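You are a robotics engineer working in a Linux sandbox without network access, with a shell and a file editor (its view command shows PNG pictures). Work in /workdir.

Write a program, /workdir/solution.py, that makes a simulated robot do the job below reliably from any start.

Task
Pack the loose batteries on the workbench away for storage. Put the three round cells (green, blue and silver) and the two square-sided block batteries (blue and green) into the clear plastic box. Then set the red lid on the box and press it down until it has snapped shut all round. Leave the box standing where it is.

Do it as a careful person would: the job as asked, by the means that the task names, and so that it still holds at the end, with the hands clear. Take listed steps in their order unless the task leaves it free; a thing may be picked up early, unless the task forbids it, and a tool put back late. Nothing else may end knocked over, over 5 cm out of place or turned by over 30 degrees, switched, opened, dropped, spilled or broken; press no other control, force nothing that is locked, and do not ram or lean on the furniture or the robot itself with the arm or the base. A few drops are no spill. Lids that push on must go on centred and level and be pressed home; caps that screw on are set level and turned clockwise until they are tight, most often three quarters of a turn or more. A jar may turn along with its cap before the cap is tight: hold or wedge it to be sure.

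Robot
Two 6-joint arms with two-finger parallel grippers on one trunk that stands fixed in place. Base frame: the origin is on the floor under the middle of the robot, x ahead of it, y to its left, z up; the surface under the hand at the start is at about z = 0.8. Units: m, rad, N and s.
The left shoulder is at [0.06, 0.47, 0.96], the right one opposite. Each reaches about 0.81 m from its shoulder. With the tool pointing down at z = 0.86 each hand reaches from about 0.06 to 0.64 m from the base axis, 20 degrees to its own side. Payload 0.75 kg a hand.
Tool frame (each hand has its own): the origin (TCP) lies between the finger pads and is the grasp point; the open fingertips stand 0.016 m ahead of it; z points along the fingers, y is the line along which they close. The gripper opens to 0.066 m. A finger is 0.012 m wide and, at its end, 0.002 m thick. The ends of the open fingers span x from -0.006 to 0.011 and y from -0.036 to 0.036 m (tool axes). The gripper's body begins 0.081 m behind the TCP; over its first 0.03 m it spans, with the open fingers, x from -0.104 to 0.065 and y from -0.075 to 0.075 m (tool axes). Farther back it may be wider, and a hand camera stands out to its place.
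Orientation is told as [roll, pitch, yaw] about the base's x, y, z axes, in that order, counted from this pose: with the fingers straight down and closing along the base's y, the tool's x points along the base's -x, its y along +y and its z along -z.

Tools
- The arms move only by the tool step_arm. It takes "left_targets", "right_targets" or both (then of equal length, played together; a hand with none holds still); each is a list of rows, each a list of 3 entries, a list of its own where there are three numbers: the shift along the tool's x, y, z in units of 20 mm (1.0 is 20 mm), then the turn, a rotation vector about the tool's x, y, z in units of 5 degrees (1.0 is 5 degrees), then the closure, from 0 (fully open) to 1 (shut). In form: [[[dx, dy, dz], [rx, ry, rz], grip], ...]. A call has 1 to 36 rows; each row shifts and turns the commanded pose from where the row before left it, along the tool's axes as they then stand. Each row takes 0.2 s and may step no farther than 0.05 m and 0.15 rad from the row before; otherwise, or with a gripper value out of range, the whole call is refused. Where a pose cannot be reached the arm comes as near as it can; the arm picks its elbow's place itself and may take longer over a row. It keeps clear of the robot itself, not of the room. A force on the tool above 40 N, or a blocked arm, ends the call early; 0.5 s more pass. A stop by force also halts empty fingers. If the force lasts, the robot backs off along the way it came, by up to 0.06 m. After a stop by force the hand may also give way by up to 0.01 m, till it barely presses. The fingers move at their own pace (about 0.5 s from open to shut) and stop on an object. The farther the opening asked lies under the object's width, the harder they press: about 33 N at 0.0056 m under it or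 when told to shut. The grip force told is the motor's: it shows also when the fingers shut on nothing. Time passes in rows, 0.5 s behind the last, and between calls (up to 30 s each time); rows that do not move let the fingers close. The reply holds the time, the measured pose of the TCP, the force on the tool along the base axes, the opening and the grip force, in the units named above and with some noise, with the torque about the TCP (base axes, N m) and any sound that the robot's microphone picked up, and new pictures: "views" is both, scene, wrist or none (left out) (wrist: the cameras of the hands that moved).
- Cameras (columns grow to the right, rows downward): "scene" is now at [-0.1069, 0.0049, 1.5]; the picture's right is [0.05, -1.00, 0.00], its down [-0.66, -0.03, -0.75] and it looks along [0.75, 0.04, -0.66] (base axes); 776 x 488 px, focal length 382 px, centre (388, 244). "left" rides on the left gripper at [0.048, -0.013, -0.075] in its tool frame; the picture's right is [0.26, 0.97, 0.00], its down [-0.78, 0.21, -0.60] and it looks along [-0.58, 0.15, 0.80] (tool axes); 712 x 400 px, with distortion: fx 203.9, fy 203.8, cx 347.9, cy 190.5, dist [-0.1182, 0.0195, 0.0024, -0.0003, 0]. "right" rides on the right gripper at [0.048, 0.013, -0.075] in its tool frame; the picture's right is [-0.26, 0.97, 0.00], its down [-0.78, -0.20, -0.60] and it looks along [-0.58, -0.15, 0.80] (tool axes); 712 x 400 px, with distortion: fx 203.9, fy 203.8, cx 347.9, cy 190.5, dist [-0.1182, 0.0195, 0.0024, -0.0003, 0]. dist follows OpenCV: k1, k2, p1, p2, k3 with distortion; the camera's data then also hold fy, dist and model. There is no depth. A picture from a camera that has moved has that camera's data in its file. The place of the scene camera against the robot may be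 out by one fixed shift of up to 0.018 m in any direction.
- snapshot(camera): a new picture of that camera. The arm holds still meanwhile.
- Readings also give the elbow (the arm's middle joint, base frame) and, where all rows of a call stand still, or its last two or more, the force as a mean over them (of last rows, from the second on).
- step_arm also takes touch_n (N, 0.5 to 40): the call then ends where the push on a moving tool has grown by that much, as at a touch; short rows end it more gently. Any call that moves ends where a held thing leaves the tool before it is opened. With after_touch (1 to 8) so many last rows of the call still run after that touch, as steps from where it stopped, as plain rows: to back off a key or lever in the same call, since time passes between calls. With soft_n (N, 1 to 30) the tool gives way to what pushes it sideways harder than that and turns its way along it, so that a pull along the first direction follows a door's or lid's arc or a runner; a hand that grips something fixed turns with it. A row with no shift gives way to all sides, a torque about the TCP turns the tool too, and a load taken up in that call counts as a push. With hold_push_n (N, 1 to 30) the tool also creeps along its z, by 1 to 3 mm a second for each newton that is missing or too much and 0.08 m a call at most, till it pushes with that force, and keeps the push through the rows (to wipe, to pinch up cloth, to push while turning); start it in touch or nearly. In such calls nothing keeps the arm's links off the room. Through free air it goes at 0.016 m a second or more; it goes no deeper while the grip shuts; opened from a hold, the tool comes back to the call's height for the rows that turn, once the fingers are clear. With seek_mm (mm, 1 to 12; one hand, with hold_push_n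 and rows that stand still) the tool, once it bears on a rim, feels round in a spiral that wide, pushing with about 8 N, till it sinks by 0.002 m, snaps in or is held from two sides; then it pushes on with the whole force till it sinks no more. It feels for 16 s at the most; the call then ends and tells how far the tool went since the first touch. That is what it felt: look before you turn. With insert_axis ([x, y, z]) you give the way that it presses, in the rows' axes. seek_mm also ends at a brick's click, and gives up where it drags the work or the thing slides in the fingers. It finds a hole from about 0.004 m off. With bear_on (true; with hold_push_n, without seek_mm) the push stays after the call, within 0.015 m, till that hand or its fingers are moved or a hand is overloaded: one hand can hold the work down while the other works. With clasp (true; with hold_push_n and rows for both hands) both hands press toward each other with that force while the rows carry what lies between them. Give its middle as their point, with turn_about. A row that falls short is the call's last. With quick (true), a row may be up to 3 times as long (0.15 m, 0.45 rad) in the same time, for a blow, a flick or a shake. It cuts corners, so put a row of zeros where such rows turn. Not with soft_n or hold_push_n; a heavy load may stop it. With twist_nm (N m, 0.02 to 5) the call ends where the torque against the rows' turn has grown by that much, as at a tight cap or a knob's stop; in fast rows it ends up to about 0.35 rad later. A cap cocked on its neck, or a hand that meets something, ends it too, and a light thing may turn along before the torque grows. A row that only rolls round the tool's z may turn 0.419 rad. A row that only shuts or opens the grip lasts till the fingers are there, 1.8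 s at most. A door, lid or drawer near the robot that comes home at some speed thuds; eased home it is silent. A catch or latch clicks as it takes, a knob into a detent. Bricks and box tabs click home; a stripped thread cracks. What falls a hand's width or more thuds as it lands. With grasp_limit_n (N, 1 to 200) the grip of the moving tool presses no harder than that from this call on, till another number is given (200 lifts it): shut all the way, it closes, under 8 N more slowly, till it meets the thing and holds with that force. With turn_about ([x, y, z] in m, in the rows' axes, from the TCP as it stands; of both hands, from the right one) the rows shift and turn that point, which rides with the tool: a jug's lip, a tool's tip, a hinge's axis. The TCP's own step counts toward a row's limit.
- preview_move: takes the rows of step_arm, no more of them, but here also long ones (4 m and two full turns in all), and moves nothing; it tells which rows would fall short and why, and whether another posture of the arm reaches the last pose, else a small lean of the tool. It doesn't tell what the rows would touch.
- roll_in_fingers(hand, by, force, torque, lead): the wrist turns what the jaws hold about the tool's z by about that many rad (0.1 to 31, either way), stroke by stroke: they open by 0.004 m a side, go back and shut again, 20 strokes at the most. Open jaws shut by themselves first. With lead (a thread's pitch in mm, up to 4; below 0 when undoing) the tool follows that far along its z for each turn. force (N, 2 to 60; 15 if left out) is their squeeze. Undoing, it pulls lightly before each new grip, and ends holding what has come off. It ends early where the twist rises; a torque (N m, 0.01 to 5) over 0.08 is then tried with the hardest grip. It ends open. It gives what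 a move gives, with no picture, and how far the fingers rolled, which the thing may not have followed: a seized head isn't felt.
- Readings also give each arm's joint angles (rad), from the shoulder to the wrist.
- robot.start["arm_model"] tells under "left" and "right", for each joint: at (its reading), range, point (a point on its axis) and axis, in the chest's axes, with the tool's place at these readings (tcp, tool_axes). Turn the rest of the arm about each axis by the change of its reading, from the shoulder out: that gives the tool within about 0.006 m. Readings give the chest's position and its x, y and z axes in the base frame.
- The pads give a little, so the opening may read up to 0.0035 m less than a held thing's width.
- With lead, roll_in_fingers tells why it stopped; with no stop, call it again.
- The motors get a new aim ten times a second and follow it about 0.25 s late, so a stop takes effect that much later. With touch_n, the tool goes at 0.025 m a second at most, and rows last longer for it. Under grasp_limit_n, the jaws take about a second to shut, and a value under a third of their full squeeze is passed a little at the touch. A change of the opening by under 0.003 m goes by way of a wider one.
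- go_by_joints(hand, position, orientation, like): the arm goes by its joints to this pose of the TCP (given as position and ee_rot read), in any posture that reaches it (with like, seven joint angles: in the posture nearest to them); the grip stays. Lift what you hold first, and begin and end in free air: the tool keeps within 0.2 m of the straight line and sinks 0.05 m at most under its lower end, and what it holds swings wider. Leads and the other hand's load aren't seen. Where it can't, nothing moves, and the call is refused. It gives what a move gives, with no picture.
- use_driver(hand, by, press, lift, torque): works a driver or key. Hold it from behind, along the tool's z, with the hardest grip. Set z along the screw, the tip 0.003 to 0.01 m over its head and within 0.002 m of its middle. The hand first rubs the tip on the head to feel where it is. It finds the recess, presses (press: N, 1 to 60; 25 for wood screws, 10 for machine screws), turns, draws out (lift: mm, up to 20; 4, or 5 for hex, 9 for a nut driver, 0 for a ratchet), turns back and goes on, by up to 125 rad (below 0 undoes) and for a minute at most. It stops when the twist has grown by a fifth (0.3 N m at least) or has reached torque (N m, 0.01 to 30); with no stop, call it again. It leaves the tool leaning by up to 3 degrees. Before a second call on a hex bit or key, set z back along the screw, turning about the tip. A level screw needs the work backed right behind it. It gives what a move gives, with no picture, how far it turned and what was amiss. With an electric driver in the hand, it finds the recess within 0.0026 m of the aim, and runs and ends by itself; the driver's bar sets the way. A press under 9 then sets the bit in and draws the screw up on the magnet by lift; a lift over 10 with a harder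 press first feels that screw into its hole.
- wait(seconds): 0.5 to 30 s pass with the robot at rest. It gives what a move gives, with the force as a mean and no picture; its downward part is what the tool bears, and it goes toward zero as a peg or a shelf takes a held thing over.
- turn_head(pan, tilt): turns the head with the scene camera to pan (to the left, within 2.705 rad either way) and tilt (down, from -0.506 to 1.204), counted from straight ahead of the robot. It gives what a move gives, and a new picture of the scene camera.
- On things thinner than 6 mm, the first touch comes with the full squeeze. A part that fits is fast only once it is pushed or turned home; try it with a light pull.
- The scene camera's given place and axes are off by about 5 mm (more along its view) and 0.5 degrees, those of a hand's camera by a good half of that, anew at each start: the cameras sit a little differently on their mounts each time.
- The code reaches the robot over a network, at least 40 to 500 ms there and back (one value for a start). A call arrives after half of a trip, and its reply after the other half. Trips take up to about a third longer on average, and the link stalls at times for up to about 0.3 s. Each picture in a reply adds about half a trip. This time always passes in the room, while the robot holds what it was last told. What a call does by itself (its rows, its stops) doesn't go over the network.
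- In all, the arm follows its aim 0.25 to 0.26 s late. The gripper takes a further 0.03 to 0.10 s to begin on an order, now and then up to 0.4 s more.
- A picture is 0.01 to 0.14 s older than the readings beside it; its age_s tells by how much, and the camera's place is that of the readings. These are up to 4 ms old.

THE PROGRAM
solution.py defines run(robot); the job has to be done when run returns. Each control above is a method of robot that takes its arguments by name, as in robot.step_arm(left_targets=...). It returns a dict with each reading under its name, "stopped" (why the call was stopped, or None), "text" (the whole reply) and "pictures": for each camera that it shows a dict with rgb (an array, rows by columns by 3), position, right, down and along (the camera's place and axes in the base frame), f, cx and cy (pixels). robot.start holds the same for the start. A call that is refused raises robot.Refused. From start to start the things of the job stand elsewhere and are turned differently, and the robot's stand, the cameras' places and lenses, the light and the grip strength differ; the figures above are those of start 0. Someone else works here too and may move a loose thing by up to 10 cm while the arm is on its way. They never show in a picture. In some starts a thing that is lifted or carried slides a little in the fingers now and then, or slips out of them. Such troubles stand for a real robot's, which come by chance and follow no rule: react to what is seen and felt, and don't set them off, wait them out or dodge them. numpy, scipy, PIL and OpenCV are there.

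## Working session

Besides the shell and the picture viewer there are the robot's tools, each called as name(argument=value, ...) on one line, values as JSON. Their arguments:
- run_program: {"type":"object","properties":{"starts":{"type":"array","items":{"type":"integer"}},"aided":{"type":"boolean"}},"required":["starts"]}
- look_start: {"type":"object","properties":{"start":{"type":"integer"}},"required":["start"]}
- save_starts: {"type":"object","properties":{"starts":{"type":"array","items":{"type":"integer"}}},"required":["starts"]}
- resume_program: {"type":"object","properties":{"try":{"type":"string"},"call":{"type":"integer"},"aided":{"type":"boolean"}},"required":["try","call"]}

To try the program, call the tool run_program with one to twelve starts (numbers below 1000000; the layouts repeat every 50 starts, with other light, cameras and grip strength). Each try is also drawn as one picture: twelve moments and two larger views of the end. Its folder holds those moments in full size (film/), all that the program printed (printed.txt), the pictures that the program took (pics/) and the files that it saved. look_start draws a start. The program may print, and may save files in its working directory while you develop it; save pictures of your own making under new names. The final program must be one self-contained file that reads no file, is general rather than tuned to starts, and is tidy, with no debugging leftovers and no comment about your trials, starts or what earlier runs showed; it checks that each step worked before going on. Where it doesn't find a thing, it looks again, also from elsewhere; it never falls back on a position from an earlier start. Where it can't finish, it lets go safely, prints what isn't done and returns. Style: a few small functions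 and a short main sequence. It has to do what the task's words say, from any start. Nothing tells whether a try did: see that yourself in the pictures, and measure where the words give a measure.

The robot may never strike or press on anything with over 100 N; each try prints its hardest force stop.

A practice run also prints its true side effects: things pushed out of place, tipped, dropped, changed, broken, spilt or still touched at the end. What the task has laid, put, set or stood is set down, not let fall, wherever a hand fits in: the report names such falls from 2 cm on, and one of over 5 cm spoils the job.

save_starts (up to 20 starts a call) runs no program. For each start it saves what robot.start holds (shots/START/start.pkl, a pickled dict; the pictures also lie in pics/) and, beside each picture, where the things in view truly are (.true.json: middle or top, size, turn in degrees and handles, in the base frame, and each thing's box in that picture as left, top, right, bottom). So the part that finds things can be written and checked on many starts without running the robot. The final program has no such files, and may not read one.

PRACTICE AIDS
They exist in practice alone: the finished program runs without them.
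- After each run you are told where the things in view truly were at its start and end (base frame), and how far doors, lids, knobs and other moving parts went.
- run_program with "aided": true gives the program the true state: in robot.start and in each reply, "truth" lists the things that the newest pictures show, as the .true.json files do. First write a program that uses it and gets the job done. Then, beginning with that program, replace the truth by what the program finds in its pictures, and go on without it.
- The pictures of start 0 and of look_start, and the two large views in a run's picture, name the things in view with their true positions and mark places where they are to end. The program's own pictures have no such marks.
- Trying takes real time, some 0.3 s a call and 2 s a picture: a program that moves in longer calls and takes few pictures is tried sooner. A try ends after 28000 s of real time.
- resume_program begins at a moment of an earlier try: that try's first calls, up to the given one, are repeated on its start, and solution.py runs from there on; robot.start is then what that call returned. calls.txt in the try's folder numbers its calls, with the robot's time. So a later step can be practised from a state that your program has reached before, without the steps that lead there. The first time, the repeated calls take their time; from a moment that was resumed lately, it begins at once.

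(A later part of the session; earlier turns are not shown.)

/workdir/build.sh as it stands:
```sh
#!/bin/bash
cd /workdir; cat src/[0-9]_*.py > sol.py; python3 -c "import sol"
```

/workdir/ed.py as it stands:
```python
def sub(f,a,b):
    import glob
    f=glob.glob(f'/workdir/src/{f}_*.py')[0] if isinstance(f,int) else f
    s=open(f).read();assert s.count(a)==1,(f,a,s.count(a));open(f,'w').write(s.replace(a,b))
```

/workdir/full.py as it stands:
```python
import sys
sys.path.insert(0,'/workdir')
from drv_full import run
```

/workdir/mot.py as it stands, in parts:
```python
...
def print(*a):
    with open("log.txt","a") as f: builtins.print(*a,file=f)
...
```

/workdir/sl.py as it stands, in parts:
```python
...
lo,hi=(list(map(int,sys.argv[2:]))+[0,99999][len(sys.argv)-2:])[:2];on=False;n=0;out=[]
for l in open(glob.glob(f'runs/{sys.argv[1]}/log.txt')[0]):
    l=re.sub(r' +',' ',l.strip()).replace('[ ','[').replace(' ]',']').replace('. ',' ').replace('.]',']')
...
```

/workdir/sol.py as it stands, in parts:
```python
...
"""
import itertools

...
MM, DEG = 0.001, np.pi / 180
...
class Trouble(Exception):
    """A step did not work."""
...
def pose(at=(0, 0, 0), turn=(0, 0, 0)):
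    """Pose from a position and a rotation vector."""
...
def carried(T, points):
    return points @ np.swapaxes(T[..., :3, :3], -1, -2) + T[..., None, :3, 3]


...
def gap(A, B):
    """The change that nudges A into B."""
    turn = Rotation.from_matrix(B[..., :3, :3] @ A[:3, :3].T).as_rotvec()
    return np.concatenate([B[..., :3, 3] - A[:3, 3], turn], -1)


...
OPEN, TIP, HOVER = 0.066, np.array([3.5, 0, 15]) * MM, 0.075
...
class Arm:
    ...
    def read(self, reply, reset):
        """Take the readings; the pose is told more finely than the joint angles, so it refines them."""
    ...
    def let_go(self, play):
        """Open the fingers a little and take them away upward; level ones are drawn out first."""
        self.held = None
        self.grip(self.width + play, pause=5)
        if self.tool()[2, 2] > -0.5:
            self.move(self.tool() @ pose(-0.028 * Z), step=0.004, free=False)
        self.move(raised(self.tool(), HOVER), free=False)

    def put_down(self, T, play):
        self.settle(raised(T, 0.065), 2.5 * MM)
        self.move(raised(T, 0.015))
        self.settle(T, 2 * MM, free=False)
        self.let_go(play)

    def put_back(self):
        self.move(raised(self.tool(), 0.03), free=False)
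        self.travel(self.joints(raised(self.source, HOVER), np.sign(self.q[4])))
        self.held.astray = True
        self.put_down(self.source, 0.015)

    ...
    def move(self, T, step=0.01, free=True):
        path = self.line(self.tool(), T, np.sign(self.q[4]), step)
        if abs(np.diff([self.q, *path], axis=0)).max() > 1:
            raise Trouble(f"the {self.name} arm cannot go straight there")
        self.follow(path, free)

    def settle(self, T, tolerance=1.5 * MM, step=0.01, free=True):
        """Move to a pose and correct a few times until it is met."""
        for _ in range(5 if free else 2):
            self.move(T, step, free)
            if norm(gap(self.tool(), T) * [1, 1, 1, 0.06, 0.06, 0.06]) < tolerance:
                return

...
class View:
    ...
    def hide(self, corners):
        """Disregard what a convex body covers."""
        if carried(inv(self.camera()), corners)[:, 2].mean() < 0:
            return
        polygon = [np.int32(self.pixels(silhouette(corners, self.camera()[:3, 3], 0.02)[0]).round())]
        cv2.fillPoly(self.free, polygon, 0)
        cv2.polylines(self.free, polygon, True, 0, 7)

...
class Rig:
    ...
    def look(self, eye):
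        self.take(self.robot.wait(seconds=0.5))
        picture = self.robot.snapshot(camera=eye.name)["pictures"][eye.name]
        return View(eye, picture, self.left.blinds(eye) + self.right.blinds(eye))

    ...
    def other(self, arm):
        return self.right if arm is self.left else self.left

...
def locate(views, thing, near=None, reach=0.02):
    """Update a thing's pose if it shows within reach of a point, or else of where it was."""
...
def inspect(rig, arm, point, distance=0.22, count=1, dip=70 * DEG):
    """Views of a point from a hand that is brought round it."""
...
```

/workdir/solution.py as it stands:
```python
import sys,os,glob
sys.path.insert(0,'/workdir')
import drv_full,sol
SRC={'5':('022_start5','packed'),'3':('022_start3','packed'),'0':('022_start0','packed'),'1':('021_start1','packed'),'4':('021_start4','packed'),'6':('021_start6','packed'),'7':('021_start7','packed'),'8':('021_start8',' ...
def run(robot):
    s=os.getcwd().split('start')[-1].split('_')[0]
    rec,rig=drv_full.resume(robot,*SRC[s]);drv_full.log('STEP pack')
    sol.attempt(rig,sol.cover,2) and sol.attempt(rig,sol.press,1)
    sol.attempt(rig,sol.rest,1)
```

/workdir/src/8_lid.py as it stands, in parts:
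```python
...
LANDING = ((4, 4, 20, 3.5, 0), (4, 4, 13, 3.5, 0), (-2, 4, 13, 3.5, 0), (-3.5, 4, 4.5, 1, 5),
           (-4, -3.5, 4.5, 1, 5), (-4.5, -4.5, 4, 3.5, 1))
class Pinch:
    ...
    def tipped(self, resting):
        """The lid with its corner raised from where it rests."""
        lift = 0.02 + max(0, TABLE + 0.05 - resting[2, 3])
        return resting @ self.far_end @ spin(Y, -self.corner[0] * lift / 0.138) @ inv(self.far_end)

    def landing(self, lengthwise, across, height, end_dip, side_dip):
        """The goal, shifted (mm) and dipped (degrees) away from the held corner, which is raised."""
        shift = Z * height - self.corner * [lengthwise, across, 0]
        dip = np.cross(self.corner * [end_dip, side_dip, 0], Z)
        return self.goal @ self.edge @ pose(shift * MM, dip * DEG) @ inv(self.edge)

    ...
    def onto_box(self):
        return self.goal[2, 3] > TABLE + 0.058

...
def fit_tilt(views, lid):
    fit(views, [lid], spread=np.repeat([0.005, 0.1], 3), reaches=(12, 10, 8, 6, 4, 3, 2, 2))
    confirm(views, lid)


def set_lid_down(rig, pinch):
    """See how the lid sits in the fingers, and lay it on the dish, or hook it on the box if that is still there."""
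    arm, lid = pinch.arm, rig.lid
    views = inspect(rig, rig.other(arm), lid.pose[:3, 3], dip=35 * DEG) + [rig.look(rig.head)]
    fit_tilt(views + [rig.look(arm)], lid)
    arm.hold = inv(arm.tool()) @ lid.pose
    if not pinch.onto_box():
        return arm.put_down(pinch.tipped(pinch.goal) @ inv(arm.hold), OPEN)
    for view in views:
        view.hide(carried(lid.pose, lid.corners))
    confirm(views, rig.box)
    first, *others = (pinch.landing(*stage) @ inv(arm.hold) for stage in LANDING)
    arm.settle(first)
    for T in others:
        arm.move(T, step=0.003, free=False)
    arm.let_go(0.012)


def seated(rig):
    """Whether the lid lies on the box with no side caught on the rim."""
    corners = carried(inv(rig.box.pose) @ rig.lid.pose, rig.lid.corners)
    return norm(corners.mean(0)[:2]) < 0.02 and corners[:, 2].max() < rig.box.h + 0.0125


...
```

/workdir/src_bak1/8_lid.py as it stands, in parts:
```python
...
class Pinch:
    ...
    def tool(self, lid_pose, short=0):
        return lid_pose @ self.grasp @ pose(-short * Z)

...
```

View /workdir/v/m.png

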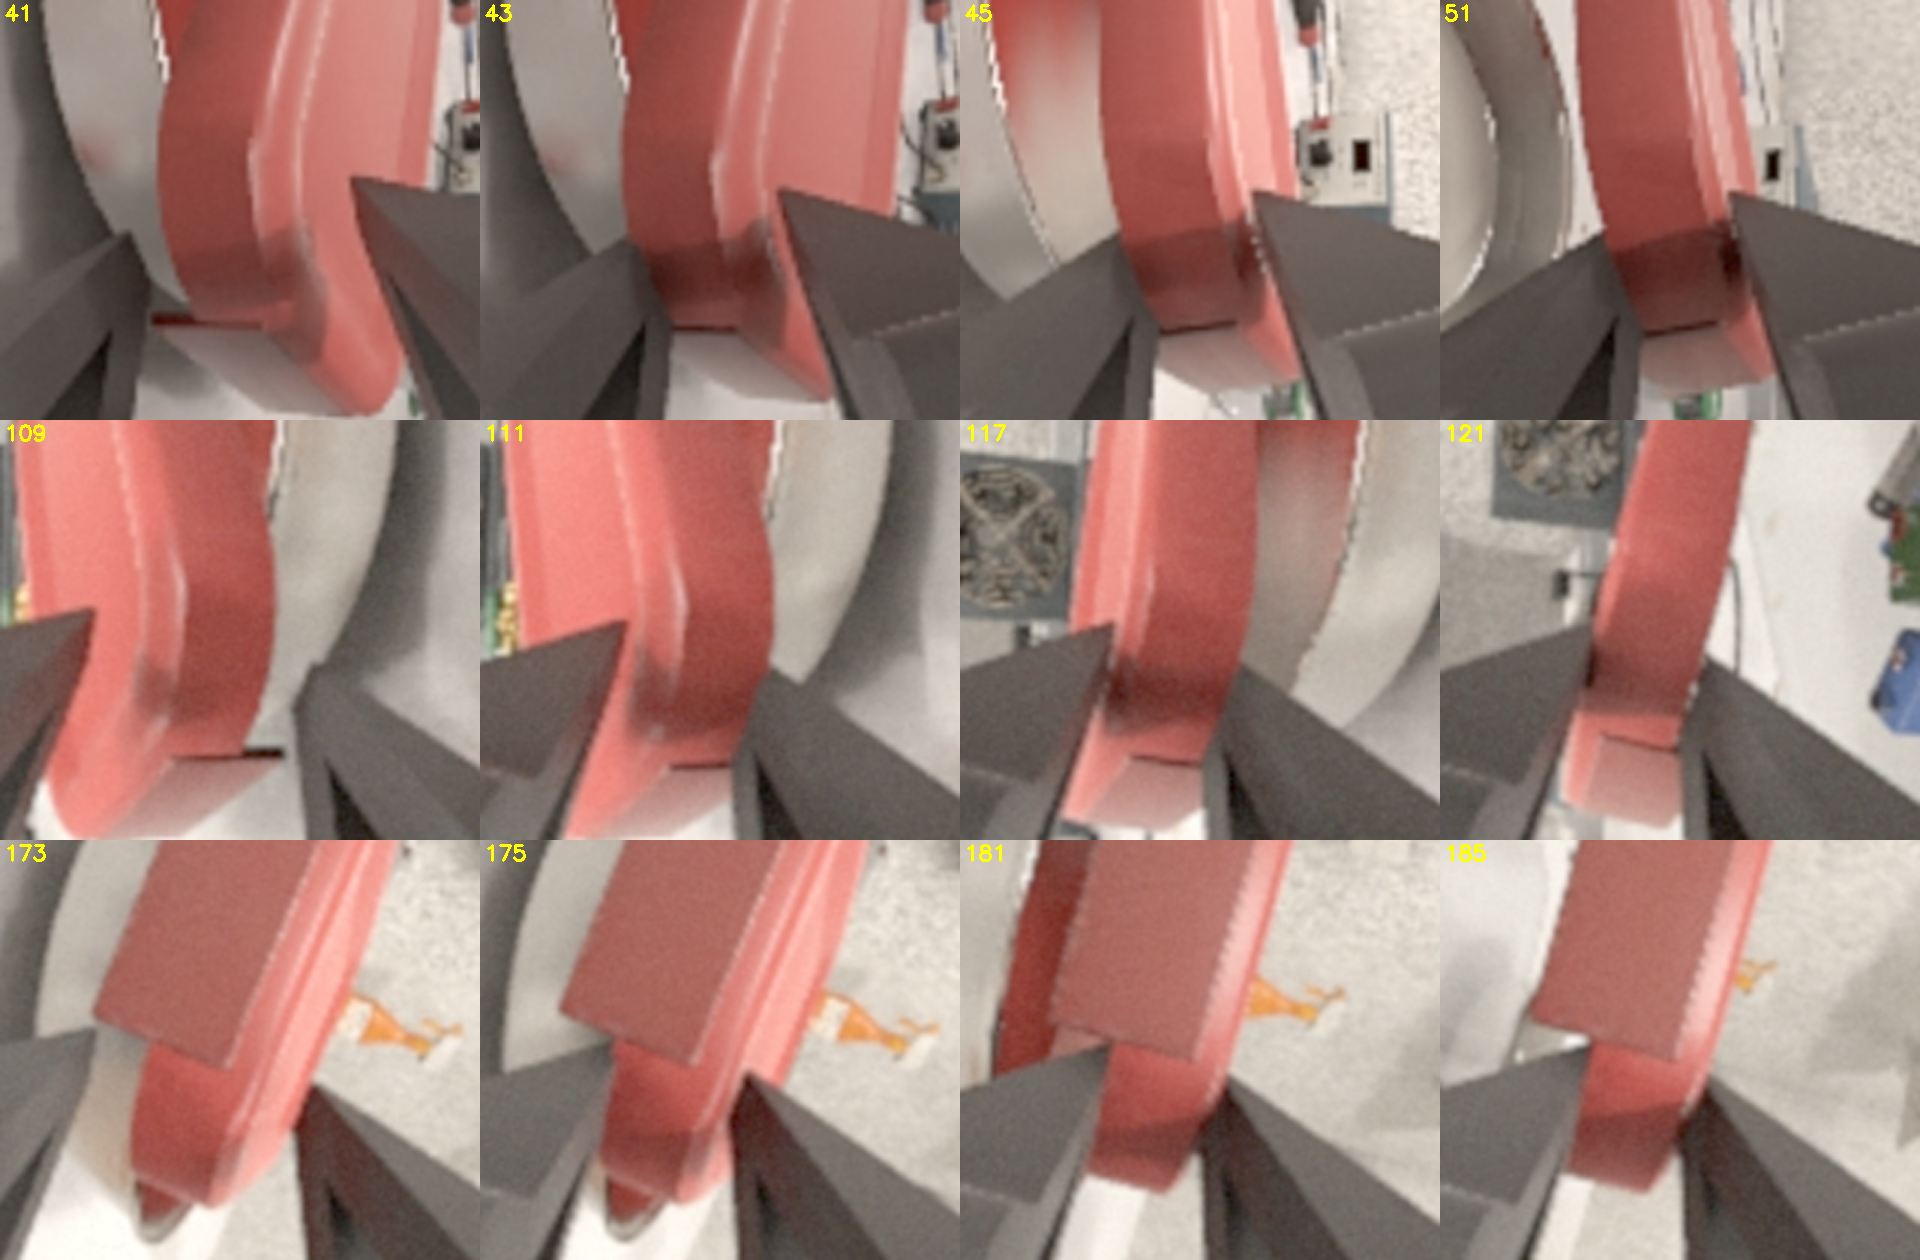

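```bash
cd /workdir && python3 - <<'E'
from ed import sub
s=open('src/8_lid.py').read()
a=s.index('def set_lid_down');b=s.index('def seated')
s=s[:a]+'''def watch_lid(rig, arm):
    """See with all cameras how the lid sits in the fingers."""
    views = [rig.look(eye) for eye in (rig.head, rig.other(arm), arm)]
    fit_tilt(views, rig.lid)
    arm.hold = inv(arm.tool()) @ rig.lid.pose
    return views[:2]


def check_box(rig, views):
    """Make sure that the box does not show anywhere but under the lid."""
    twin = copy.copy(rig.box)
    for view in views:
        view.hide(carried(rig.lid.pose, rig.lid.corners))
    if locate(views, twin, reach=0.15) and norm(gap(twin.pose, rig.box.pose)[:3]) > 0.008:
        raise Trouble("the box was moved")


def set_lid_down(rig, pinch):
    """Lay the lid on the dish, or hook it on the box."""
    arm = pinch.arm
    inspect(rig, rig.other(arm), rig.lid.pose[:3, 3], dip=35 * DEG)
    views = watch_lid(rig, arm)
    if not pinch.onto_box():
        return arm.put_down(pinch.tipped(pinch.goal) @ inv(arm.hold), OPEN)
    check_box(rig, views)
    first, *others = (pinch.landing(*stage) for stage in LANDING)
    arm.move(first @ inv(arm.hold))
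    watch_lid(rig, arm)
    arm.settle(first @ inv(arm.hold))
    for stage in others:
        arm.move(stage @ inv(arm.hold), step=0.003, free=False)
    arm.let_go(0.006)


'''+s[b:]
open('src/8_lid.py','w').write(s)
sub(1,'import itertools','import copy\nimport itertools')
sub(2,'self.put_down(self.source, 0.015)','self.put_down(self.source, 0.018)')
E
./build.sh; cp full.py solution.py
cat > sm.py <<'E'
import sys,glob,re
# summary of a batch: sm.py RUN
for d in sorted(glob.glob(f'runs/{sys.argv[1]}_start*'),key=lambda d:int(d.split('start')[1])):
    L=open(d+'/log.txt').read().split('\n');o=[]
    for l in L:
        if l.startswith('STEP'): w=l.split();o.append(f'{w[1]}{"" if w[2]=="True" else "-FAIL"}@{w[3]}')
        elif l.startswith('PRINT'): o.append('<'+l[6:90]+'>')
        elif l.startswith('  !') and 'heard' in l: o.append(l.split()[1]+':'+','.join(re.findall(r'heard: ([\w, ]+)',l)))
    b=[l for l in L if l.startswith('#L')]
    print(d[5:],*o,re.sub(' +',' ',b[-1][8:60]) if b else '')
E
```

```text
(no output)
```

run_program(starts=[0,1,3,4,7,9,10,14], aided=true)

```text
start 0: the program ran to its end; ended at 1398 s after 802 calls; force stops 0; side effects: none; picture: runs/037_start0/film.png
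truly, at the start (base frame, m): green rechargeable cell middle [0.5, 0.1, 0.807], turned 0.0 degrees; clear spares box middle [0.382, -0.017, 0.83], turned -171.0 degrees; blue rechargeable cell middle [0.44, 0.1, 0.807], turned 0.0 degrees; silver rechargeable cell middle [0.38, 0.1, 0.807], turned 0.0 degrees; block battery middle [0.545, 0.098, 0.824], turned -146.0 degrees; block battery middle [0.363, -0.104, 0.824], turned 168.0 degrees; lid middle [0.41, -0.24, 0.85], turned -90.0 degrees; steel parts dish middle [0.41, -0.24, 0.821], turned -90.0 degrees; soldering iron cord middle [0.628, -0.045, 0.808]; brass wool tip cleaner middle [0.66, -0.215, 0.814], turned -90.0 degrees; red spare board middle [0.6, 0.095, 0.804], turned -79.0 degrees; circuit board with a cold joint middle [0.65, -0.33, 0.806], turned -84.0 degrees
truly, at the end (base frame, m): clear spares box middle [0.386, -0.014, 0.83], turned 175.0 degrees; black spare board middle [0.595, 0.405, 0.804], turned -116.0 degrees
truly, parts that move: parts scale tare button slides from 0 (shut) to 2 (open) mm: -0 at the start, -0 to -0 on the way, -0 at the end; heat dial turns from -125 (shut) to 125 (open) degrees: -125 at the start, -125 to -125 on the way, -125 at the end; soldering station switch turns from -10 (shut) to 10 (open) degrees: -10 at the start, -10 to -10 on the way, -10 at the end; fume fan switch turns from -10 (shut) to 10 (open) degrees: -10 at the start, -10 to -10 on the way, -10 at the end
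cover: the box was moved
cover: the box was moved
cover: the fingers missed the red lid
cover: the red lid is not where it should be
cover: the fingers missed the red lid
cover: the fingers missed the red lid
Not done: the lid is not on the box.

start 1: the program ran to its end; ended at 941 s after 413 calls; force stops 0; side effects: none; picture: runs/037_start1/film.png
truly, at the start (base frame, m): green rechargeable cell middle [0.4, 0.2, 0.807], turned 0.0 degrees; clear spares box middle [0.291, 0.062, 0.83], turned 54.0 degrees; blue rechargeable cell middle [0.34, 0.2, 0.807], turned 0.0 degrees; silver rechargeable cell middle [0.28, 0.2, 0.807], turned 0.0 degrees; block battery middle [0.449, 0.159, 0.824], turned 173.0 degrees; block battery middle [0.413, -0.002, 0.824], turned -159.0 degrees; lid middle [0.31, -0.14, 0.85], turned -90.0 degrees; steel parts dish middle [0.31, -0.14, 0.821], turned -90.0 degrees; red spare board middle [0.5, 0.195, 0.804], turned -79.0 degrees; soldering iron cord middle [0.528, 0.055, 0.808]; touch stylus middle [0.581, 0.331, 0.804], turned 104.0 degrees; brass wool tip cleaner middle [0.56, -0.115, 0.814], turned -90.0 degrees; marker pen middle [0.56, 0.43, 0.809], turned -20.0 degrees; cross screwdriver middle [0.64, 0.255, 0.815], turned -6.0 degrees; black spare board middle [0.495, 0.505, 0.804], turned -116.0 degrees; circuit board with a cold joint middle [0.55, -0.23, 0.806], turned -84.0 degrees
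truly, at the end (base frame, m): clear spares box middle [0.291, 0.063, 0.83], turned 54.0 degrees; black spare board middle [0.495, 0.505, 0.804], turned -116.0 degrees; purple spare board middle [0.495, -0.405, 0.804], turned -113.0 degrees; marker pen middle [0.56, 0.43, 0.809], turned -20.0 degrees; pliers middle [0.581, -0.471, 0.807], turned 2.0 degrees; parts scale middle [0.61, -0.57, 0.809], turned -90.0 degrees; touch stylus middle [0.581, 0.331, 0.804], turned 104.0 degrees; stub aerial middle [0.647, 0.433, 0.804], turned 14.0 degrees; flux pen middle [0.604, -0.313, 0.807], turned -97.0 degrees; usb extender middle [0.681, 0.452, 0.804], turned -17.0 degrees; red spare board middle [0.5, 0.195, 0.804], turned -79.0 degrees; circuit board with a cold joint middle [0.55, -0.23, 0.806], turned -84.0 degrees
truly, parts that move: parts scale tare button slides from 0 (shut) to 2 (open) mm: -0 at the start, -0 to -0 on the way, -0 at the end; heat dial turns from -125 (shut) to 125 (open) degrees: -125 at the start, -125 to -125 on the way, -125 at the end; soldering station switch turns from -10 (shut) to 10 (open) degrees: -10 at the start, -10 to -10 on the way, -10 at the end

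start 3: the program ran to its end; ended at 913 s after 492 calls; force stops 0; side effects: none; picture: runs/037_start3/film.png
truly, at the start (base frame, m): green rechargeable cell middle [0.4, 0.2, 0.807], turned 0.0 degrees; clear spares box middle [0.28, 0.025, 0.83], turned 4.0 degrees; blue rechargeable cell middle [0.34, 0.2, 0.807], turned 0.0 degrees; silver rechargeable cell middle [0.28, 0.2, 0.807], turned 0.0 degrees; block battery middle [0.37, 0.131, 0.824], turned -96.0 degrees; block battery middle [0.419, 0.018, 0.824], turned -156.0 degrees; lid middle [0.31, -0.14, 0.85], turned -90.0 degrees; steel parts dish middle [0.31, -0.14, 0.821], turned -90.0 degrees; soldering iron cord middle [0.528, 0.055, 0.808]; brass wool tip cleaner middle [0.56, -0.115, 0.814], turned -90.0 degrees; red spare board middle [0.5, 0.195, 0.804], turned -79.0 degrees; circuit board with a cold joint middle [0.55, -0.23, 0.806], turned -84.0 degrees; soldering iron middle [0.65, -0.035, 0.838], turned 90.0 degrees; solder reel middle [0.645, -0.115, 0.813], turned -77.0 degrees; touch stylus middle [0.581, 0.331, 0.804], turned 104.0 degrees; heat dial middle [0.63, 0.1, 0.83], turned to -125.0 degrees (shut -125.0, open 125.0)
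truly, at the end (base frame, m): clear spares box middle [0.287, 0.019, 0.83], turned 3.0 degrees; black spare board middle [0.495, 0.505, 0.804], turned -116.0 degrees; purple spare board middle [0.495, -0.405, 0.804], turned -113.0 degrees; pliers middle [0.581, -0.471, 0.807], turned 2.0 degrees; marker pen middle [0.56, 0.43, 0.809], turned -20.0 degrees; parts scale middle [0.61, -0.57, 0.809], turned -90.0 degrees; touch stylus middle [0.581, 0.331, 0.804], turned 104.0 degrees; stub aerial middle [0.647, 0.433, 0.804], turned 14.0 degrees; flux pen middle [0.604, -0.313, 0.807], turned -97.0 degrees; circuit board with a cold joint middle [0.55, -0.23, 0.806], turned -84.0 degrees; usb extender middle [0.681, 0.452, 0.804], turned -17.0 degrees; red spare board middle [0.5, 0.195, 0.804], turned -79.0 degrees
truly, parts that move: heat dial turns from -125 (shut) to 125 (open) degrees: -125 at the start, -125 to -125 on the way, -125 at the end; soldering station switch turns from -10 (shut) to 10 (open) degrees: -10 at the start, -10 to -10 on the way, -10 at the end; parts scale tare button slides from 0 (shut) to 2 (open) mm: -0 at the start, -0 to -0 on the way, -0 at the end

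start 4: the program ran to its end; ended at 1849 s after 807 calls; force stops 0; side effects: none; picture: runs/037_start4/film.png
truly, at the start (base frame, m): green rechargeable cell middle [0.5, 0.2, 0.807], turned 0.0 degrees; clear spares box middle [0.411, 0.044, 0.83], turned 154.0 degrees; blue rechargeable cell middle [0.44, 0.2, 0.807], turned 0.0 degrees; silver rechargeable cell middle [0.38, 0.2, 0.807], turned 0.0 degrees; block battery middle [0.561, 0.082, 0.824], turned -128.0 degrees; block battery middle [0.554, -0.061, 0.824], turned -131.0 degrees; lid middle [0.41, -0.14, 0.85], turned -90.0 degrees; steel parts dish middle [0.41, -0.14, 0.821], turned -90.0 degrees; red spare board middle [0.6, 0.195, 0.804], turned -79.0 degrees; brass wool tip cleaner middle [0.66, -0.115, 0.814], turned -90.0 degrees; soldering iron cord middle [0.628, 0.055, 0.808]; circuit board with a cold joint middle [0.65, -0.23, 0.806], turned -84.0 degrees; touch stylus middle [0.681, 0.331, 0.804], turned 104.0 degrees; marker pen middle [0.66, 0.43, 0.809], turned -20.0 degrees; black spare board middle [0.595, 0.505, 0.804], turned -116.0 degrees; soldering iron middle [0.75, -0.035, 0.838], turned 90.0 degrees
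truly, at the end (base frame, m): clear spares box middle [0.398, 0.056, 0.83], turned 158.0 degrees; silver rechargeable cell middle [0.446, 0.036, 0.811], turned -22.0 degrees; block battery middle [0.431, 0.022, 0.831], turned -66.0 degrees; black spare board middle [0.595, 0.505, 0.804], turned -116.0 degrees; purple spare board middle [0.595, -0.405, 0.804], turned -113.0 degrees; pliers middle [0.681, -0.471, 0.807], turned 2.0 degrees; marker pen middle [0.66, 0.43, 0.809], turned -20.0 degrees
truly, parts that move: parts scale tare button slides from 0 (shut) to 2 (open) mm: -0 at the start, -0 to -0 on the way, -0 at the end; heat dial turns from -125 (shut) to 125 (open) degrees: -125 at the start, -125 to -125 on the way, -125 at the end; soldering station switch turns from -10 (shut) to 10 (open) degrees: -10 at the start, -10 to -10 on the way, -10 at the end
cover: the box was moved
cover: the fingers missed the red lid
cover: the box was moved
cover: the fingers missed the red lid
cover: the fingers missed the red lid

start 7: the program ran to its end; ended at 2386 s after 867 calls; force stops 0; side effects: none; picture: runs/037_start7/film.png
truly, at the start (base frame, m): green rechargeable cell middle [0.45, 0.1, 0.807], turned 0.0 degrees; clear spares box middle [0.326, -0.036, 0.83], turned 117.0 degrees; blue rechargeable cell middle [0.39, 0.1, 0.807], turned 0.0 degrees; silver rechargeable cell middle [0.33, 0.1, 0.807], turned 0.0 degrees; block battery middle [0.467, 0.006, 0.824], turned 14.0 degrees; block battery middle [0.434, -0.065, 0.824], turned -11.0 degrees; lid middle [0.36, -0.24, 0.85], turned -90.0 degrees; steel parts dish middle [0.36, -0.24, 0.821], turned -90.0 degrees; red spare board middle [0.55, 0.095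, 0.804], turned -79.0 degrees; soldering iron cord middle [0.578, -0.045, 0.808]; touch stylus middle [0.631, 0.231, 0.804], turned 104.0 degrees; marker pen middle [0.61, 0.33, 0.809], turned -20.0 degrees; cross screwdriver middle [0.69, 0.155, 0.815], turned -6.0 degrees; black spare board middle [0.545, 0.405, 0.804], turned -116.0 degrees; soldering station switch middle [0.684, 0.038, 0.827], turned to -10.0 degrees (shut -10.0, open 10.0); heat dial middle [0.68, 0.0, 0.83], turned to -125.0 degrees (shut -125.0, open 125.0)
truly, at the end (base frame, m): green rechargeable cell middle [0.353, -0.084, 0.824], turned 134.0 degrees; clear spares box middle [0.324, -0.036, 0.83], turned 118.0 degrees; blue rechargeable cell middle [0.337, -0.063, 0.811], turned 107.0 degrees; silver rechargeable cell middle [0.348, -0.083, 0.811], turned 117.0 degrees; block battery middle [0.308, 0.002, 0.828], turned 116.0 degrees; block battery middle [0.328, -0.025, 0.828], turned 118.0 degrees; purple spare board middle [0.545, -0.505, 0.804], turned -113.0 degrees; lid middle [0.36, -0.24, 0.85], turned -90.0 degrees; black spare board middle [0.545, 0.405, 0.804], turned -116.0 degrees; steel parts dish middle [0.36, -0.24, 0.821], turned -90.0 degrees; pliers middle [0.631, -0.572, 0.807], turned 2.0 degrees; parts scale tare button middle [0.574, -0.725, 0.819], slid to -0.0 (shut 0.0, open 0.002); circuit board with a cold joint middle [0.6, -0.33, 0.806], turned -84.0 degrees; marker pen middle [0.61, 0.33, 0.809], turned -20.0 degrees; wing nut middle [0.558, -0.265, 0.807], turned -50.0 degrees; flux pen middle [0.654, -0.413, 0.807], turned -97.0 degrees
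truly, parts that move: soldering station switch turns from -10 (shut) to 10 (open) degrees: -10 at the start, -10 to -10 on the way, -10 at the end; heat dial turns from -125 (shut) to 125 (open) degrees: -125 at the start, -125 to -125 on the way, -125 at the end; parts scale tare button slides from 0 (shut) to 2 (open) mm: -0 at the start, -0 to -0 on the way, -0 at the end
pack: the fingers missed the green cell
pack: the silver cell is nowhere to be seen
pack: the silver cell is nowhere to be seen
pack: the silver cell is nowhere to be seen
pack: the silver cell is nowhere to be seen
pack: the silver cell is nowhere to be seen
pack: the silver cell is nowhere to be seen
pack: the silver cell is nowhere to be seen
pack: the silver cell is nowhere to be seen
pack: the silver cell is nowhere to be seen
pack: the silver cell is nowhere to be seen
pack: the silver cell is nowhere to be seen
pack: the silver cell is nowhere to be seen
pack: the silver cell is nowhere to be seen
Not done: the batteries are not all in the box, and the lid is not on.

start 9: the program ran to its end; ended at 2186 s after 899 calls; force stops 0; side effects: none; picture: runs/037_start9/film.png
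truly, at the start (base frame, m): green rechargeable cell middle [0.45, 0.1, 0.807], turned 0.0 degrees; clear spares box middle [0.318, -0.051, 0.83], turned -89.0 degrees; blue rechargeable cell middle [0.39, 0.1, 0.807], turned 0.0 degrees; silver rechargeable cell middle [0.33, 0.1, 0.807], turned 0.0 degrees; block battery middle [0.48, -0.056, 0.824], turned 115.0 degrees; block battery middle [0.467, -0.101, 0.824], turned 95.0 degrees; lid middle [0.36, -0.24, 0.85], turned -90.0 degrees; steel parts dish middle [0.36, -0.24, 0.821], turned -90.0 degrees; soldering iron cord middle [0.578, -0.045, 0.808]; brass wool tip cleaner middle [0.61, -0.215, 0.814], turned -90.0 degrees; red spare board middle [0.55, 0.095, 0.804], turned -79.0 degrees; circuit board with a cold joint middle [0.6, -0.33, 0.806], turned -84.0 degrees; soldering iron middle [0.7, -0.135, 0.838], turned 90.0 degrees
truly, at the end (base frame, m): green rechargeable cell middle [0.318, -0.052, 0.811], turned 82.0 degrees; clear spares box middle [0.318, -0.048, 0.83], turned -89.0 degrees; blue rechargeable cell middle [0.318, -0.08, 0.811], turned 82.0 degrees; silver rechargeable cell middle [0.316, -0.101, 0.811], turned -97.0 degrees; block battery middle [0.322, -0.006, 0.828], turned -179.0 degrees; block battery middle [0.318, -0.084, 0.842], turned 92.0 degrees; purple spare board middle [0.545, -0.505, 0.804], turned -113.0 degrees; black spare board middle [0.545, 0.405, 0.804], turned -116.0 degrees; lid middle [0.36, -0.24, 0.85], turned -90.0 degrees; steel parts dish middle [0.36, -0.24, 0.821], turned -90.0 degrees; pliers middle [0.631, -0.571, 0.807], turned 2.0 degrees; parts scale tare button middle [0.574, -0.725, 0.819], slid to -0.0 (shut 0.0, open 0.002); circuit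 board with a cold joint middle [0.6, -0.33, 0.806], turned -84.0 degrees; marker pen middle [0.61, 0.33, 0.809], turned -20.0 degrees; wing nut middle [0.558, -0.265, 0.807], turned -50.0 degrees; flux pen middle [0.654, -0.413, 0.807], turned -97.0 degrees
truly, parts that move: parts scale tare button slides from 0 (shut) to 2 (open) mm: -0 at the start, -0 to -0 on the way, -0 at the end; heat dial turns from -125 (shut) to 125 (open) degrees: -125 at the start, -125 to -125 on the way, -125 at the end; soldering station switch turns from -10 (shut) to 10 (open) degrees: -10 at the start, -10 to -10 on the way, -10 at the end; fume fan switch turns from -10 (shut) to 10 (open) degrees: -10 at the start, -10 to -10 on the way, -10 at the end; fan rotor turns from 0 (shut) to 360 (open) degrees: -0 at the start, -0 to -0 on the way, -0 at the end
pack: the silver cell is nowhere to be seen
pack: the silver cell is nowhere to be seen
pack: the silver cell is nowhere to be seen
pack: the silver cell is nowhere to be seen
pack: the silver cell is nowhere to be seen
pack: the silver cell is nowhere to be seen
pack: the silver cell is nowhere to be seen
pack: the silver cell is nowhere to be seen
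pack: the silver cell is nowhere to be seen
pack: the silver cell is nowhere to be seen
pack: the silver cell is nowhere to be seen
pack: the silver cell is nowhere to be seen
pack: the silver cell is nowhere to be seen
pack: the silver cell is nowhere to be seen
Not done: the batteries are not all in the box, and the lid is not on.

start 10: the program ran to its end; ended at 872 s after 413 calls; force stops 0; side effects: none; picture: runs/037_start10/film.png
truly, at the start (base frame, m): green rechargeable cell middle [0.45, 0.15, 0.807], turned 0.0 degrees; clear spares box middle [0.335, -0.028, 0.83], turned 7.0 degrees; blue rechargeable cell middle [0.39, 0.15, 0.807], turned 0.0 degrees; silver rechargeable cell middle [0.33, 0.15, 0.807], turned 0.0 degrees; block battery middle [0.465, 0.066, 0.824], turned -55.0 degrees; block battery middle [0.498, -0.162, 0.824], turned 70.0 degrees; lid middle [0.36, -0.19, 0.85], turned -90.0 degrees; steel parts dish middle [0.36, -0.19, 0.821], turned -90.0 degrees; red spare board middle [0.55, 0.145, 0.804], turned -79.0 degrees; soldering iron cord middle [0.578, 0.005, 0.808]; brass wool tip cleaner middle [0.61, -0.165, 0.814], turned -90.0 degrees; touch stylus middle [0.631, 0.281, 0.804], turned 104.0 degrees
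truly, at the end (base frame, m): clear spares box middle [0.343, -0.034, 0.83], turned 7.0 degrees; purple spare board middle [0.545, -0.455, 0.804], turned -113.0 degrees; black spare board middle [0.545, 0.455, 0.804], turned -116.0 degrees; parts scale tare button middle [0.574, -0.675, 0.819], slid to -0.0 (shut 0.0, open 0.002); pliers middle [0.631, -0.522, 0.807], turned 2.0 degrees; marker pen middle [0.61, 0.38, 0.809], turned -20.0 degrees; steel parts dish middle [0.359, -0.188, 0.821], turned -90.0 degrees; parts scale middle [0.66, -0.62, 0.809], turned -90.0 degrees; circuit board with a cold joint middle [0.6, -0.28, 0.806], turned -84.0 degrees; flux pen middle [0.654, -0.363, 0.807], turned -97.0 degrees
truly, parts that move: parts scale tare button slides from 0 (shut) to 2 (open) mm: -0 at the start, -0 to -0 on the way, -0 at the end; heat dial turns from -125 (shut) to 125 (open) degrees: -125 at the start, -125 to -125 on the way, -125 at the end; soldering station switch turns from -10 (shut) to 10 (open) degrees: -10 at the start, -10 to -10 on the way, -10 at the end; fan rotor turns from 0 (shut) to 360 (open) degrees: -0 at the start, -0 to -0 on the way, -0 at the end; fume fan switch turns from -10 (shut) to 10 (open) degrees: -10 at the start, -10 to -10 on the way, -10 at the end

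start 14: the program ran to its end; ended at 977 s after 409 calls; force stops 0; side effects: none; picture: runs/037_start14/film.png
truly, at the start (base frame, m): green rechargeable cell middle [0.45, 0.2, 0.807], turned 0.0 degrees; clear spares box middle [0.343, 0.093, 0.83], turned 171.0 degrees; blue rechargeable cell middle [0.39, 0.2, 0.807], turned 0.0 degrees; silver rechargeable cell middle [0.33, 0.2, 0.807], turned 0.0 degrees; block battery middle [0.514, 0.069, 0.824], turned 172.0 degrees; block battery middle [0.467, 0.108, 0.824], turned -146.0 degrees; lid middle [0.36, -0.14, 0.85], turned -90.0 degrees; steel parts dish middle [0.36, -0.14, 0.821], turned -90.0 degrees; soldering iron cord middle [0.578, 0.055, 0.808]; brass wool tip cleaner middle [0.61, -0.115, 0.814], turned -90.0 degrees; red spare board middle [0.55, 0.195, 0.804], turned -79.0 degrees; circuit board with a cold joint middle [0.6, -0.23, 0.806], turned -84.0 degrees; soldering iron middle [0.7, -0.035, 0.838], turned 90.0 degrees
truly, at the end (base frame, m): clear spares box middle [0.349, 0.088, 0.83], turned 171.0 degrees; black spare board middle [0.545, 0.505, 0.804], turned -116.0 degrees; purple spare board middle [0.545, -0.405, 0.804], turned -113.0 degrees; marker pen middle [0.61, 0.43, 0.809], turned -20.0 degrees; pliers middle [0.631, -0.471, 0.807], turned 2.0 degrees; parts scale middle [0.66, -0.57, 0.809], turned -90.0 degrees; touch stylus middle [0.631, 0.331, 0.804], turned 104.0 degrees; stub aerial middle [0.697, 0.433, 0.804], turned 14.0 degrees
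truly, parts that move: parts scale tare button slides from 0 (shut) to 2 (open) mm: -0 at the start, -0 to -0 on the way, -0 at the end; heat dial turns from -125 (shut) to 125 (open) degrees: -125 at the start, -125 to -125 on the way, -125 at the end; soldering station switch turns from -10 (shut) to 10 (open) degrees: -10 at the start, -10 to -10 on the way, -10 at the end; fume fan switch turns from -10 (shut) to 10 (open) degrees: -10 at the start, -10 to -10 on the way, -10 at the end
```

```bash
cd /workdir; python3 sm.py 037 | cut -c1-420; for s in 7 9; do echo == $s; grep -v "^    mv" runs/037_start$s/log.txt | sed 's/  */ /g' | awk '/STEP survey/{f=1} f' | grep -v "loc.*clear box" | cut -c1-170 | head -32; done
```

```text
037_start0 survey@57 pack@201 <407 cover: the box was moved> <482 cover: the box was moved> <533 cover: the fingers missed the red lid> <600 cover: the red lid is not where it should be> <751 cover: the fingers missed the red lid> <796 cover: the fingers missed the red lid> cover-FAIL@796 <796 Not done: the lid is not on the box.> rest@802 [ -0.6 -16.1 35. ] dyaw -1.0 tilt 12 [0.847, 0.883]
037_start1 survey@58 pack@202 cover@382 386:snap press@413 rest@413 [ 0. 0. 29.] dyaw 0.0 tilt 0 [0.851, 0.868] lid [0.
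037_start3 survey@59 pack@191 cover@463 466:snap press@492 rest@492 [ 0. 0. 29.] dyaw 0.0 tilt 0 [0.851, 0.868] lid [0.
037_start4 survey@57 pack@194 <443 cover: the box was moved> <498 cover: the fingers missed the red lid> <560 cover: the box was moved> <614 cover: the fingers missed the red lid> <657 cover: the fingers missed the red lid> cover@776 779:snap press@807 rest@807 [ 0. 0. 29.] dyaw 0.0 tilt 0 [0.851, 0.868] lid [0.
037_start7 survey@57 <120 pack: the fingers missed the green cell> <279 pack: the silver cell is nowhere to be seen> <328 pack: the silver cell is nowhere to be seen> <377 pack: the silver cell is nowhere to be seen> <426 pack: the silver cell is nowhere to be seen> <475 pack: the silver cell is nowhere to be seen> <524 pack: the silver cell is nowhere to be seen> <573 pack: the silver cell is nowhere to be seen> <62
037_start9 survey@58 <164 pack: the silver cell is nowhere to be seen> <299 pack: the silver cell is nowhere to be seen> <348 pack: the silver cell is nowhere to be seen> <397 pack: the silver cell is nowhere to be seen> <446 pack: the silver cell is nowhere to be seen> <496 pack: the silver cell is nowhere to be seen> <545 pack: the silver cell is nowhere to be seen> <595 pack: the silver cell is nowhere to be seen>
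037_start10 survey@57 pack@203 cover@384 387:snap press@413 rest@413 [ 0. 0. 29.] dyaw 0.0 tilt 0 [0.851, 0.868] lid [0.
037_start14 survey@58 pack@191 cover@377 381:snap press@409 rest@409 [ 0. 0. 29.] dyaw 0.0 tilt 0 [0.851, 0.868] lid [0.
== 7
STEP survey True 57 t 145.4
## box [0.326, -0.036, 0.83] 117.0 0 ('green ', [65, -172, 7], 63, 90) ('blue r', [92, -119, 7], 63, 90) ('silver', [119, -65, 7], 63, 90) ('block0', [-27, -145, 24], 77,
#L survey [-197.2 62.3 20. ] dyaw -27.0 tilt 0 [0.842, 0.859] lid [0.36, -0.24, 0.85] -90.0 box [0.326, -0.036, 0.83] 117.0 0 dish [0.36, -0.24, 0.821]
 loc 62 pic 19 silver cell True 0.55 [0.3327 0.0987 0.8068] yaw 0.6 tilt 90.0 ERR [ 2.7 -1.3 -0.2] 0.6 tt 90 ['38/91', '6/14'] 0.4s
 loc 83 pic 23 silver cell True 0.42 [ 0.3521 -0.0857 0.8068] yaw 111.0 tilt 90.0 ERR [ 1.1 -4.7 -4.2] -7.0 tt 90 ['18/64', '6/18'] 0.4s
 loc 88 pic 25 blue cell True 0.57 [0.3938 0.0946 0.8068] yaw -0.6 tilt 90.0 ERR [ 3.8 -5.4 -0.2] -0.6 tt 90 ['60/92', '11/15'] 0.5s
 loc 110 pic 29 silver cell True 0.37 [ 0.3512 -0.0835 0.8068] yaw 104.3 tilt 90.0 ERR [ 0.2 -2.5 -4.2] -13.7 tt 90 ['29/65', '4/18'] 0.4s
 loc 110 pic 29 blue cell True 0.36 [ 0.3425 -0.068 0.8068] yaw 107.3 tilt 90.0 ERR [ 3.5 -6. -4.2] -0.7 tt 90 ['49/67', '5/18'] 0.4s
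 loc 115 pic 31 green cell True 0.56 [0.4535 0.0941 0.8068] yaw -0.8 tilt 90.0 ERR [ 3.5 -5.9 -0.2] -0.8 tt 90 ['57/90', '12/18'] 0.5s
PRINT 120 pack: the fingers missed the green cell
 loc 128 pic 33 blue block True 0.79 [0.4675 0.0008 0.8219] yaw 12.6 tilt 0.0 ERR [ 0.5 -5.2 -2.1] -1.4 tt 0 ['63/95', '7/9'] 0.5s
 loc 152 pic 37 silver cell True 0.38 [ 0.3526 -0.0846 0.8068] yaw 121.1 tilt 90.0 ERR [ 0.6 -4.6 -4.2] 3.1 tt 90 ['19/73', '5/18'] 0.3s
 loc 152 pic 37 blue cell True 0.36 [ 0.3398 -0.0618 0.8068] yaw 103.5 tilt 90.0 ERR [-0.2 -0.8 -4.2] -3.5 tt 90 ['57/72', '1/18'] 0.4s
 loc 152 pic 37 blue block True 0.59 [0.3158 0.0031 0.8299] yaw 116.7 tilt 0.1 ERR [ 1.8 -2.9 1.9] -0.3 tt 0 ['32/42', '18/19'] 0.2s
 loc 157 pic 39 green block True 0.63 [ 0.4353 -0.07 0.8218] yaw 167.9 tilt 0.0 ERR [ 1.3 -5. -2.2] -1.1 tt 0 ['42/78', '9/18'] 0.2s
 loc 178 pic 43 silver cell True 0.37 [ 0.353 -0.0841 0.8068] yaw 121.5 tilt 90.0 ERR [ 1. -4.1 -4.2] 3.5 tt 90 ['21/72', '4/18'] 0.3s
 loc 178 pic 43 blue cell True 0.35 [ 0.3401 -0.0614 0.8068] yaw 103.7 tilt 90.0 ERR [-0.9 -0.4 -4.2] -3.3 tt 90 ['55/71', '1/18'] 0.3s
 loc 178 pic 43 blue block True 0.56 [0.3164 0.0035 0.8299] yaw 117.9 tilt 0.1 ERR [-18.6 29.5 1.9] 0.9 tt 0 ['25/43', '17/19'] 0.2s
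 loc 178 pic 43 green block True 0.58 [ 0.3365 -0.0284 0.8301] yaw -66.0 tilt 0.3 ERR [ 1.5 -2.4 2.1] -3.0 tt 0 ['34/67', '15/19'] 0.2s
 loc 183 pic 45 green cell False 0.17 [0.4535 0.0941 0.8068] yaw -0.8 tilt 90.0 ERR [13.5 50.1 -0.2] -1.8 tt 90 ['0/81', '0/12'] 0.4s
 loc 202 pic 50 green cell True 0.44 [0.4421 0.0402 0.8068] yaw -1.5 tilt 90.0 ERR [ 2.1 -3.8 -0.2] -2.5 tt 90 ['15/34', '21/45', '26/73', '9/73', '12/18'] 1.3s
 loc 207 pic 52 green cell True 0.55 [0.4433 0.0408 0.8068] yaw 0.6 tilt 90.0 ERR [ 3.3 -3.2 -0.2] -0.4 tt 90 ['74/92', '13/17'] 0.4s
 loc 230 pic 56 silver cell False 0.28 [ 0.3508 -0.0863 0.8068] yaw 123.0 tilt 90.0 ERR [ 2.8 -3.3 -4.2] 6.0 tt 90 ['11/63', '2/18'] 0.3s
 loc 248 pic 61 silver cell False 0.18 [ 0.3508 -0.0863 0.8068] yaw 123.0 tilt 90.0 ERR [ 2.8 -3.3 -4.2] 6.0 tt 90 ['4/67', '7/67', '1/66', '3/58', '3/18'] 1.2s
 loc 279 pic 70 silver cell False 0.20 [ 0.3508 -0.0863 0.8068] yaw 123.0 tilt 90.0 ERR [ 2.8 -3.3 -4.2] 6.0 tt 90 ['7/49', '7/50', '9/50', '5/45', '1/43', '10/50', '5/44
PRINT 279 pack: the silver cell is nowhere to be seen
 loc 297 pic 75 silver cell False 0.18 [ 0.3508 -0.0863 0.8068] yaw 123.0 tilt 90.0 ERR [ 2.8 -3.3 -4.2] 6.0 tt 90 ['8/67', '4/67', '5/66', '4/58', '3/18'] 1.2s
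 loc 328 pic 84 silver cell False 0.20 [ 0.3508 -0.0863 0.8068] yaw 123.0 tilt 90.0 ERR [ 2.8 -3.3 -4.2] 6.0 tt 90 ['11/49', '7/51', '10/50', '2/46', '4/43', '10/50', '3/
PRINT 328 pack: the silver cell is nowhere to be seen
 loc 346 pic 89 silver cell False 0.18 [ 0.3508 -0.0863 0.8068] yaw 123.0 tilt 90.0 ERR [ 2.8 -3.3 -4.2] 6.0 tt 90 ['12/67', '5/67', '3/67', '3/58', '4/18'] 1.2s
 loc 377 pic 98 silver cell False 0.21 [ 0.3508 -0.0863 0.8068] yaw 123.0 tilt 90.0 ERR [ 2.8 -3.3 -4.2] 6.0 tt 90 ['11/49', '9/50', '8/50', '2/45', '4/43', '7/50', '5/44
PRINT 377 pack: the silver cell is nowhere to be seen
== 9
STEP survey True 58 t 136.4
## box [0.318, -0.051, 0.83] -89.0 0 ('green ', [-149, 135, 7], 89, 90) ('blue r', [-150, 75, 7], 89, 90) ('silver', [-151, 15, 7], 89, 90) ('block0', [8, 162, 24], 24, 0
#L survey [189.7 38.7 20. ] dyaw -1.0 tilt 0 [0.842, 0.859] lid [0.36, -0.24, 0.85] -90.0 box [0.318, -0.051, 0.83] -89.0 0 dish [0.36, -0.24, 0.821]
 loc 63 pic 19 silver cell True 0.59 [0.3272 0.0982 0.8068] yaw 3.3 tilt 90.0 ERR [-2.8 -1.8 -0.2] 3.3 tt 90 ['31/91', '7/14'] 0.4s
 loc 88 pic 23 silver cell True 0.38 [ 0.3212 -0.1069 0.8068] yaw 262.3 tilt 90.0 ERR [ 5.2 -5.9 -4.2] -1.7 tt 90 ['16/62', '5/18'] 1.3s
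 loc 93 pic 25 blue cell True 0.63 [0.389 0.0949 0.8068] yaw -0.4 tilt 90.0 ERR [-1. -5.1 -0.2] -0.4 tt 90 ['61/93', '9/14'] 0.5s
 loc 115 pic 29 silver cell False 0.33 [ 0.3206 -0.1068 0.8068] yaw 262.2 tilt 90.0 ERR [ 4.6 -5.8 -4.2] -1.8 tt 90 ['10/55', '3/18'] 0.4s
 loc 132 pic 34 silver cell False 0.34 [ 0.3206 -0.1068 0.8068] yaw 262.2 tilt 90.0 ERR [ 4.6 -5.8 -4.2] -1.8 tt 90 ['17/66', '12/66', '2/66', '8/66', '2/18'] 1.6s
 loc 164 pic 43 silver cell False 0.20 [ 0.3206 -0.1068 0.8068] yaw 262.2 tilt 90.0 ERR [ 4.6 -5.8 -4.2] -1.8 tt 90 ['7/43', '10/49', '14/50', '1/47', '8/47', '1/49', '2/
PRINT 164 pack: the silver cell is nowhere to be seen
 loc 169 pic 45 green cell True 0.56 [0.4488 0.095 0.8068] yaw -0.2 tilt 90.0 ERR [-1.2 -5. -0.2] -0.2 tt 90 ['56/91', '12/18'] 0.4s
 loc 193 pic 49 blue cell True 0.35 [ 0.3171 -0.0837 0.8068] yaw 81.4 tilt 90.0 ERR [ 0.1 -4.7 -4.2] 0.4 tt 90 ['48/67', '9/16'] 0.3s
 loc 193 pic 49 green cell True 0.36 [ 0.3177 -0.0564 0.8068] yaw 81.6 tilt 90.0 ERR [-0.3 -4.4 -4.2] -0.4 tt 90 ['54/70', '4/15'] 0.3s
 loc 198 pic 51 blue block True 0.72 [ 0.4799 -0.058 0.8219] yaw 114.3 tilt 0.0 ERR [-0.1 -2. -2.1] -0.7 tt 0 ['67/96', '13/13'] 0.2s
 loc 223 pic 55 blue cell True 0.30 [ 0.3169 -0.0839 0.8068] yaw 80.9 tilt 90.0 ERR [-0.1 -4.9 -4.2] -0.1 tt 90 ['49/67', '4/15'] 0.3s
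 loc 223 pic 55 green cell True 0.33 [ 0.3177 -0.0565 0.8068] yaw 81.7 tilt 90.0 ERR [-0.3 -4.5 -4.2] -0.3 tt 90 ['54/70', '2/14'] 0.3s
 loc 223 pic 55 blue block True 0.76 [ 0.3241 -0.0106 0.8219] yaw 1.6 tilt 0.0 ERR [ 2.1 -4.6 -6.1] 0.6 tt 0 ['53/67', '14/18'] 0.2s
 loc 228 pic 57 green block True 0.70 [ 0.4665 -0.1036 0.8218] yaw 96.3 tilt 0.0 ERR [-0.5 -2.6 -2.2] 1.3 tt 0 ['53/71', '11/13'] 0.2s
 loc 250 pic 61 blue cell True 0.31 [ 0.326 -0.0084 0.8068] yaw -89.7 tilt 90.0 ERR [ 8. 71.6 -4.2] 8.3 tt 90 ['30/70', '6/18'] 0.3s
 loc 250 pic 61 green cell True 0.35 [ 0.3179 -0.0561 0.8068] yaw 81.7 tilt 90.0 ERR [-0.1 -4.1 -4.2] -0.3 tt 90 ['51/69', '6/16'] 0.3s
 loc 250 pic 61 blue block True 0.77 [ 0.324 -0.01 0.8219] yaw 1.8 tilt 0.0 ERR [ 6. 74. -20.1] 89.8 tt 4 ['50/65', '17/19'] 0.2s
 loc 250 pic 61 green block True 0.48 [ 0.3173 -0.0869 0.8401] yaw 88.5 tilt 1.1 ERR [-0.7 -2.9 -1.9] -3.5 tt 4 ['34/72', '10/12'] 0.2s
 loc 267 pic 66 silver cell False 0.22 [ 0.3206 -0.1068 0.8068] yaw 262.2 tilt 90.0 ERR [ 4.6 -5.8 -4.2] -0.8 tt 90 ['18/67', '15/66', '4/67', '3/67', '0/18'] 1.2s
 loc 299 pic 75 silver cell False 0.21 [ 0.3206 -0.1068 0.8068] yaw 262.2 tilt 90.0 ERR [ 4.6 -5.8 -4.2] -0.8 tt 90 ['6/43', '10/49', '12/49', '3/47', '1/47', '5/49', '1/
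PRINT 299 pack: the silver cell is nowhere to be seen
 loc 316 pic 80 silver cell False 0.20 [ 0.3206 -0.1068 0.8068] yaw 262.2 tilt 90.0 ERR [ 4.6 -5.8 -4.2] -0.8 tt 90 ['15/67', '17/67', '5/66', '3/66', '3/18'] 1.3s
 loc 348 pic 89 silver cell False 0.19 [ 0.3206 -0.1068 0.8068] yaw 262.2 tilt 90.0 ERR [ 4.6 -5.8 -4.2] -0.8 tt 90 ['7/43', '7/49', '14/49', '4/47', '2/47', '4/49', '1/5
PRINT 348 pack: the silver cell is nowhere to be seen
 loc 365 pic 94 silver cell False 0.21 [ 0.3206 -0.1068 0.8068] yaw 262.2 tilt 90.0 ERR [ 4.6 -5.8 -4.2] -0.8 tt 90 ['19/67', '16/66', '2/66', '2/66', '1/18'] 1.2s
 loc 397 pic 103 silver cell False 0.21 [ 0.3206 -0.1068 0.8068] yaw 262.2 tilt 90.0 ERR [ 4.6 -5.8 -4.2] -0.8 tt 90 ['7/43', '12/49', '8/49', '5/47', '1/47', '2/49', '2/
PRINT 397 pack: the silver cell is nowhere to be seen
 loc 414 pic 108 silver cell False 0.21 [ 0.3206 -0.1068 0.8068] yaw 262.2 tilt 90.0 ERR [ 4.6 -5.8 -4.2] -0.8 tt 90 ['18/65', '14/66', '3/66', '2/66', '3/18'] 1.2s
```

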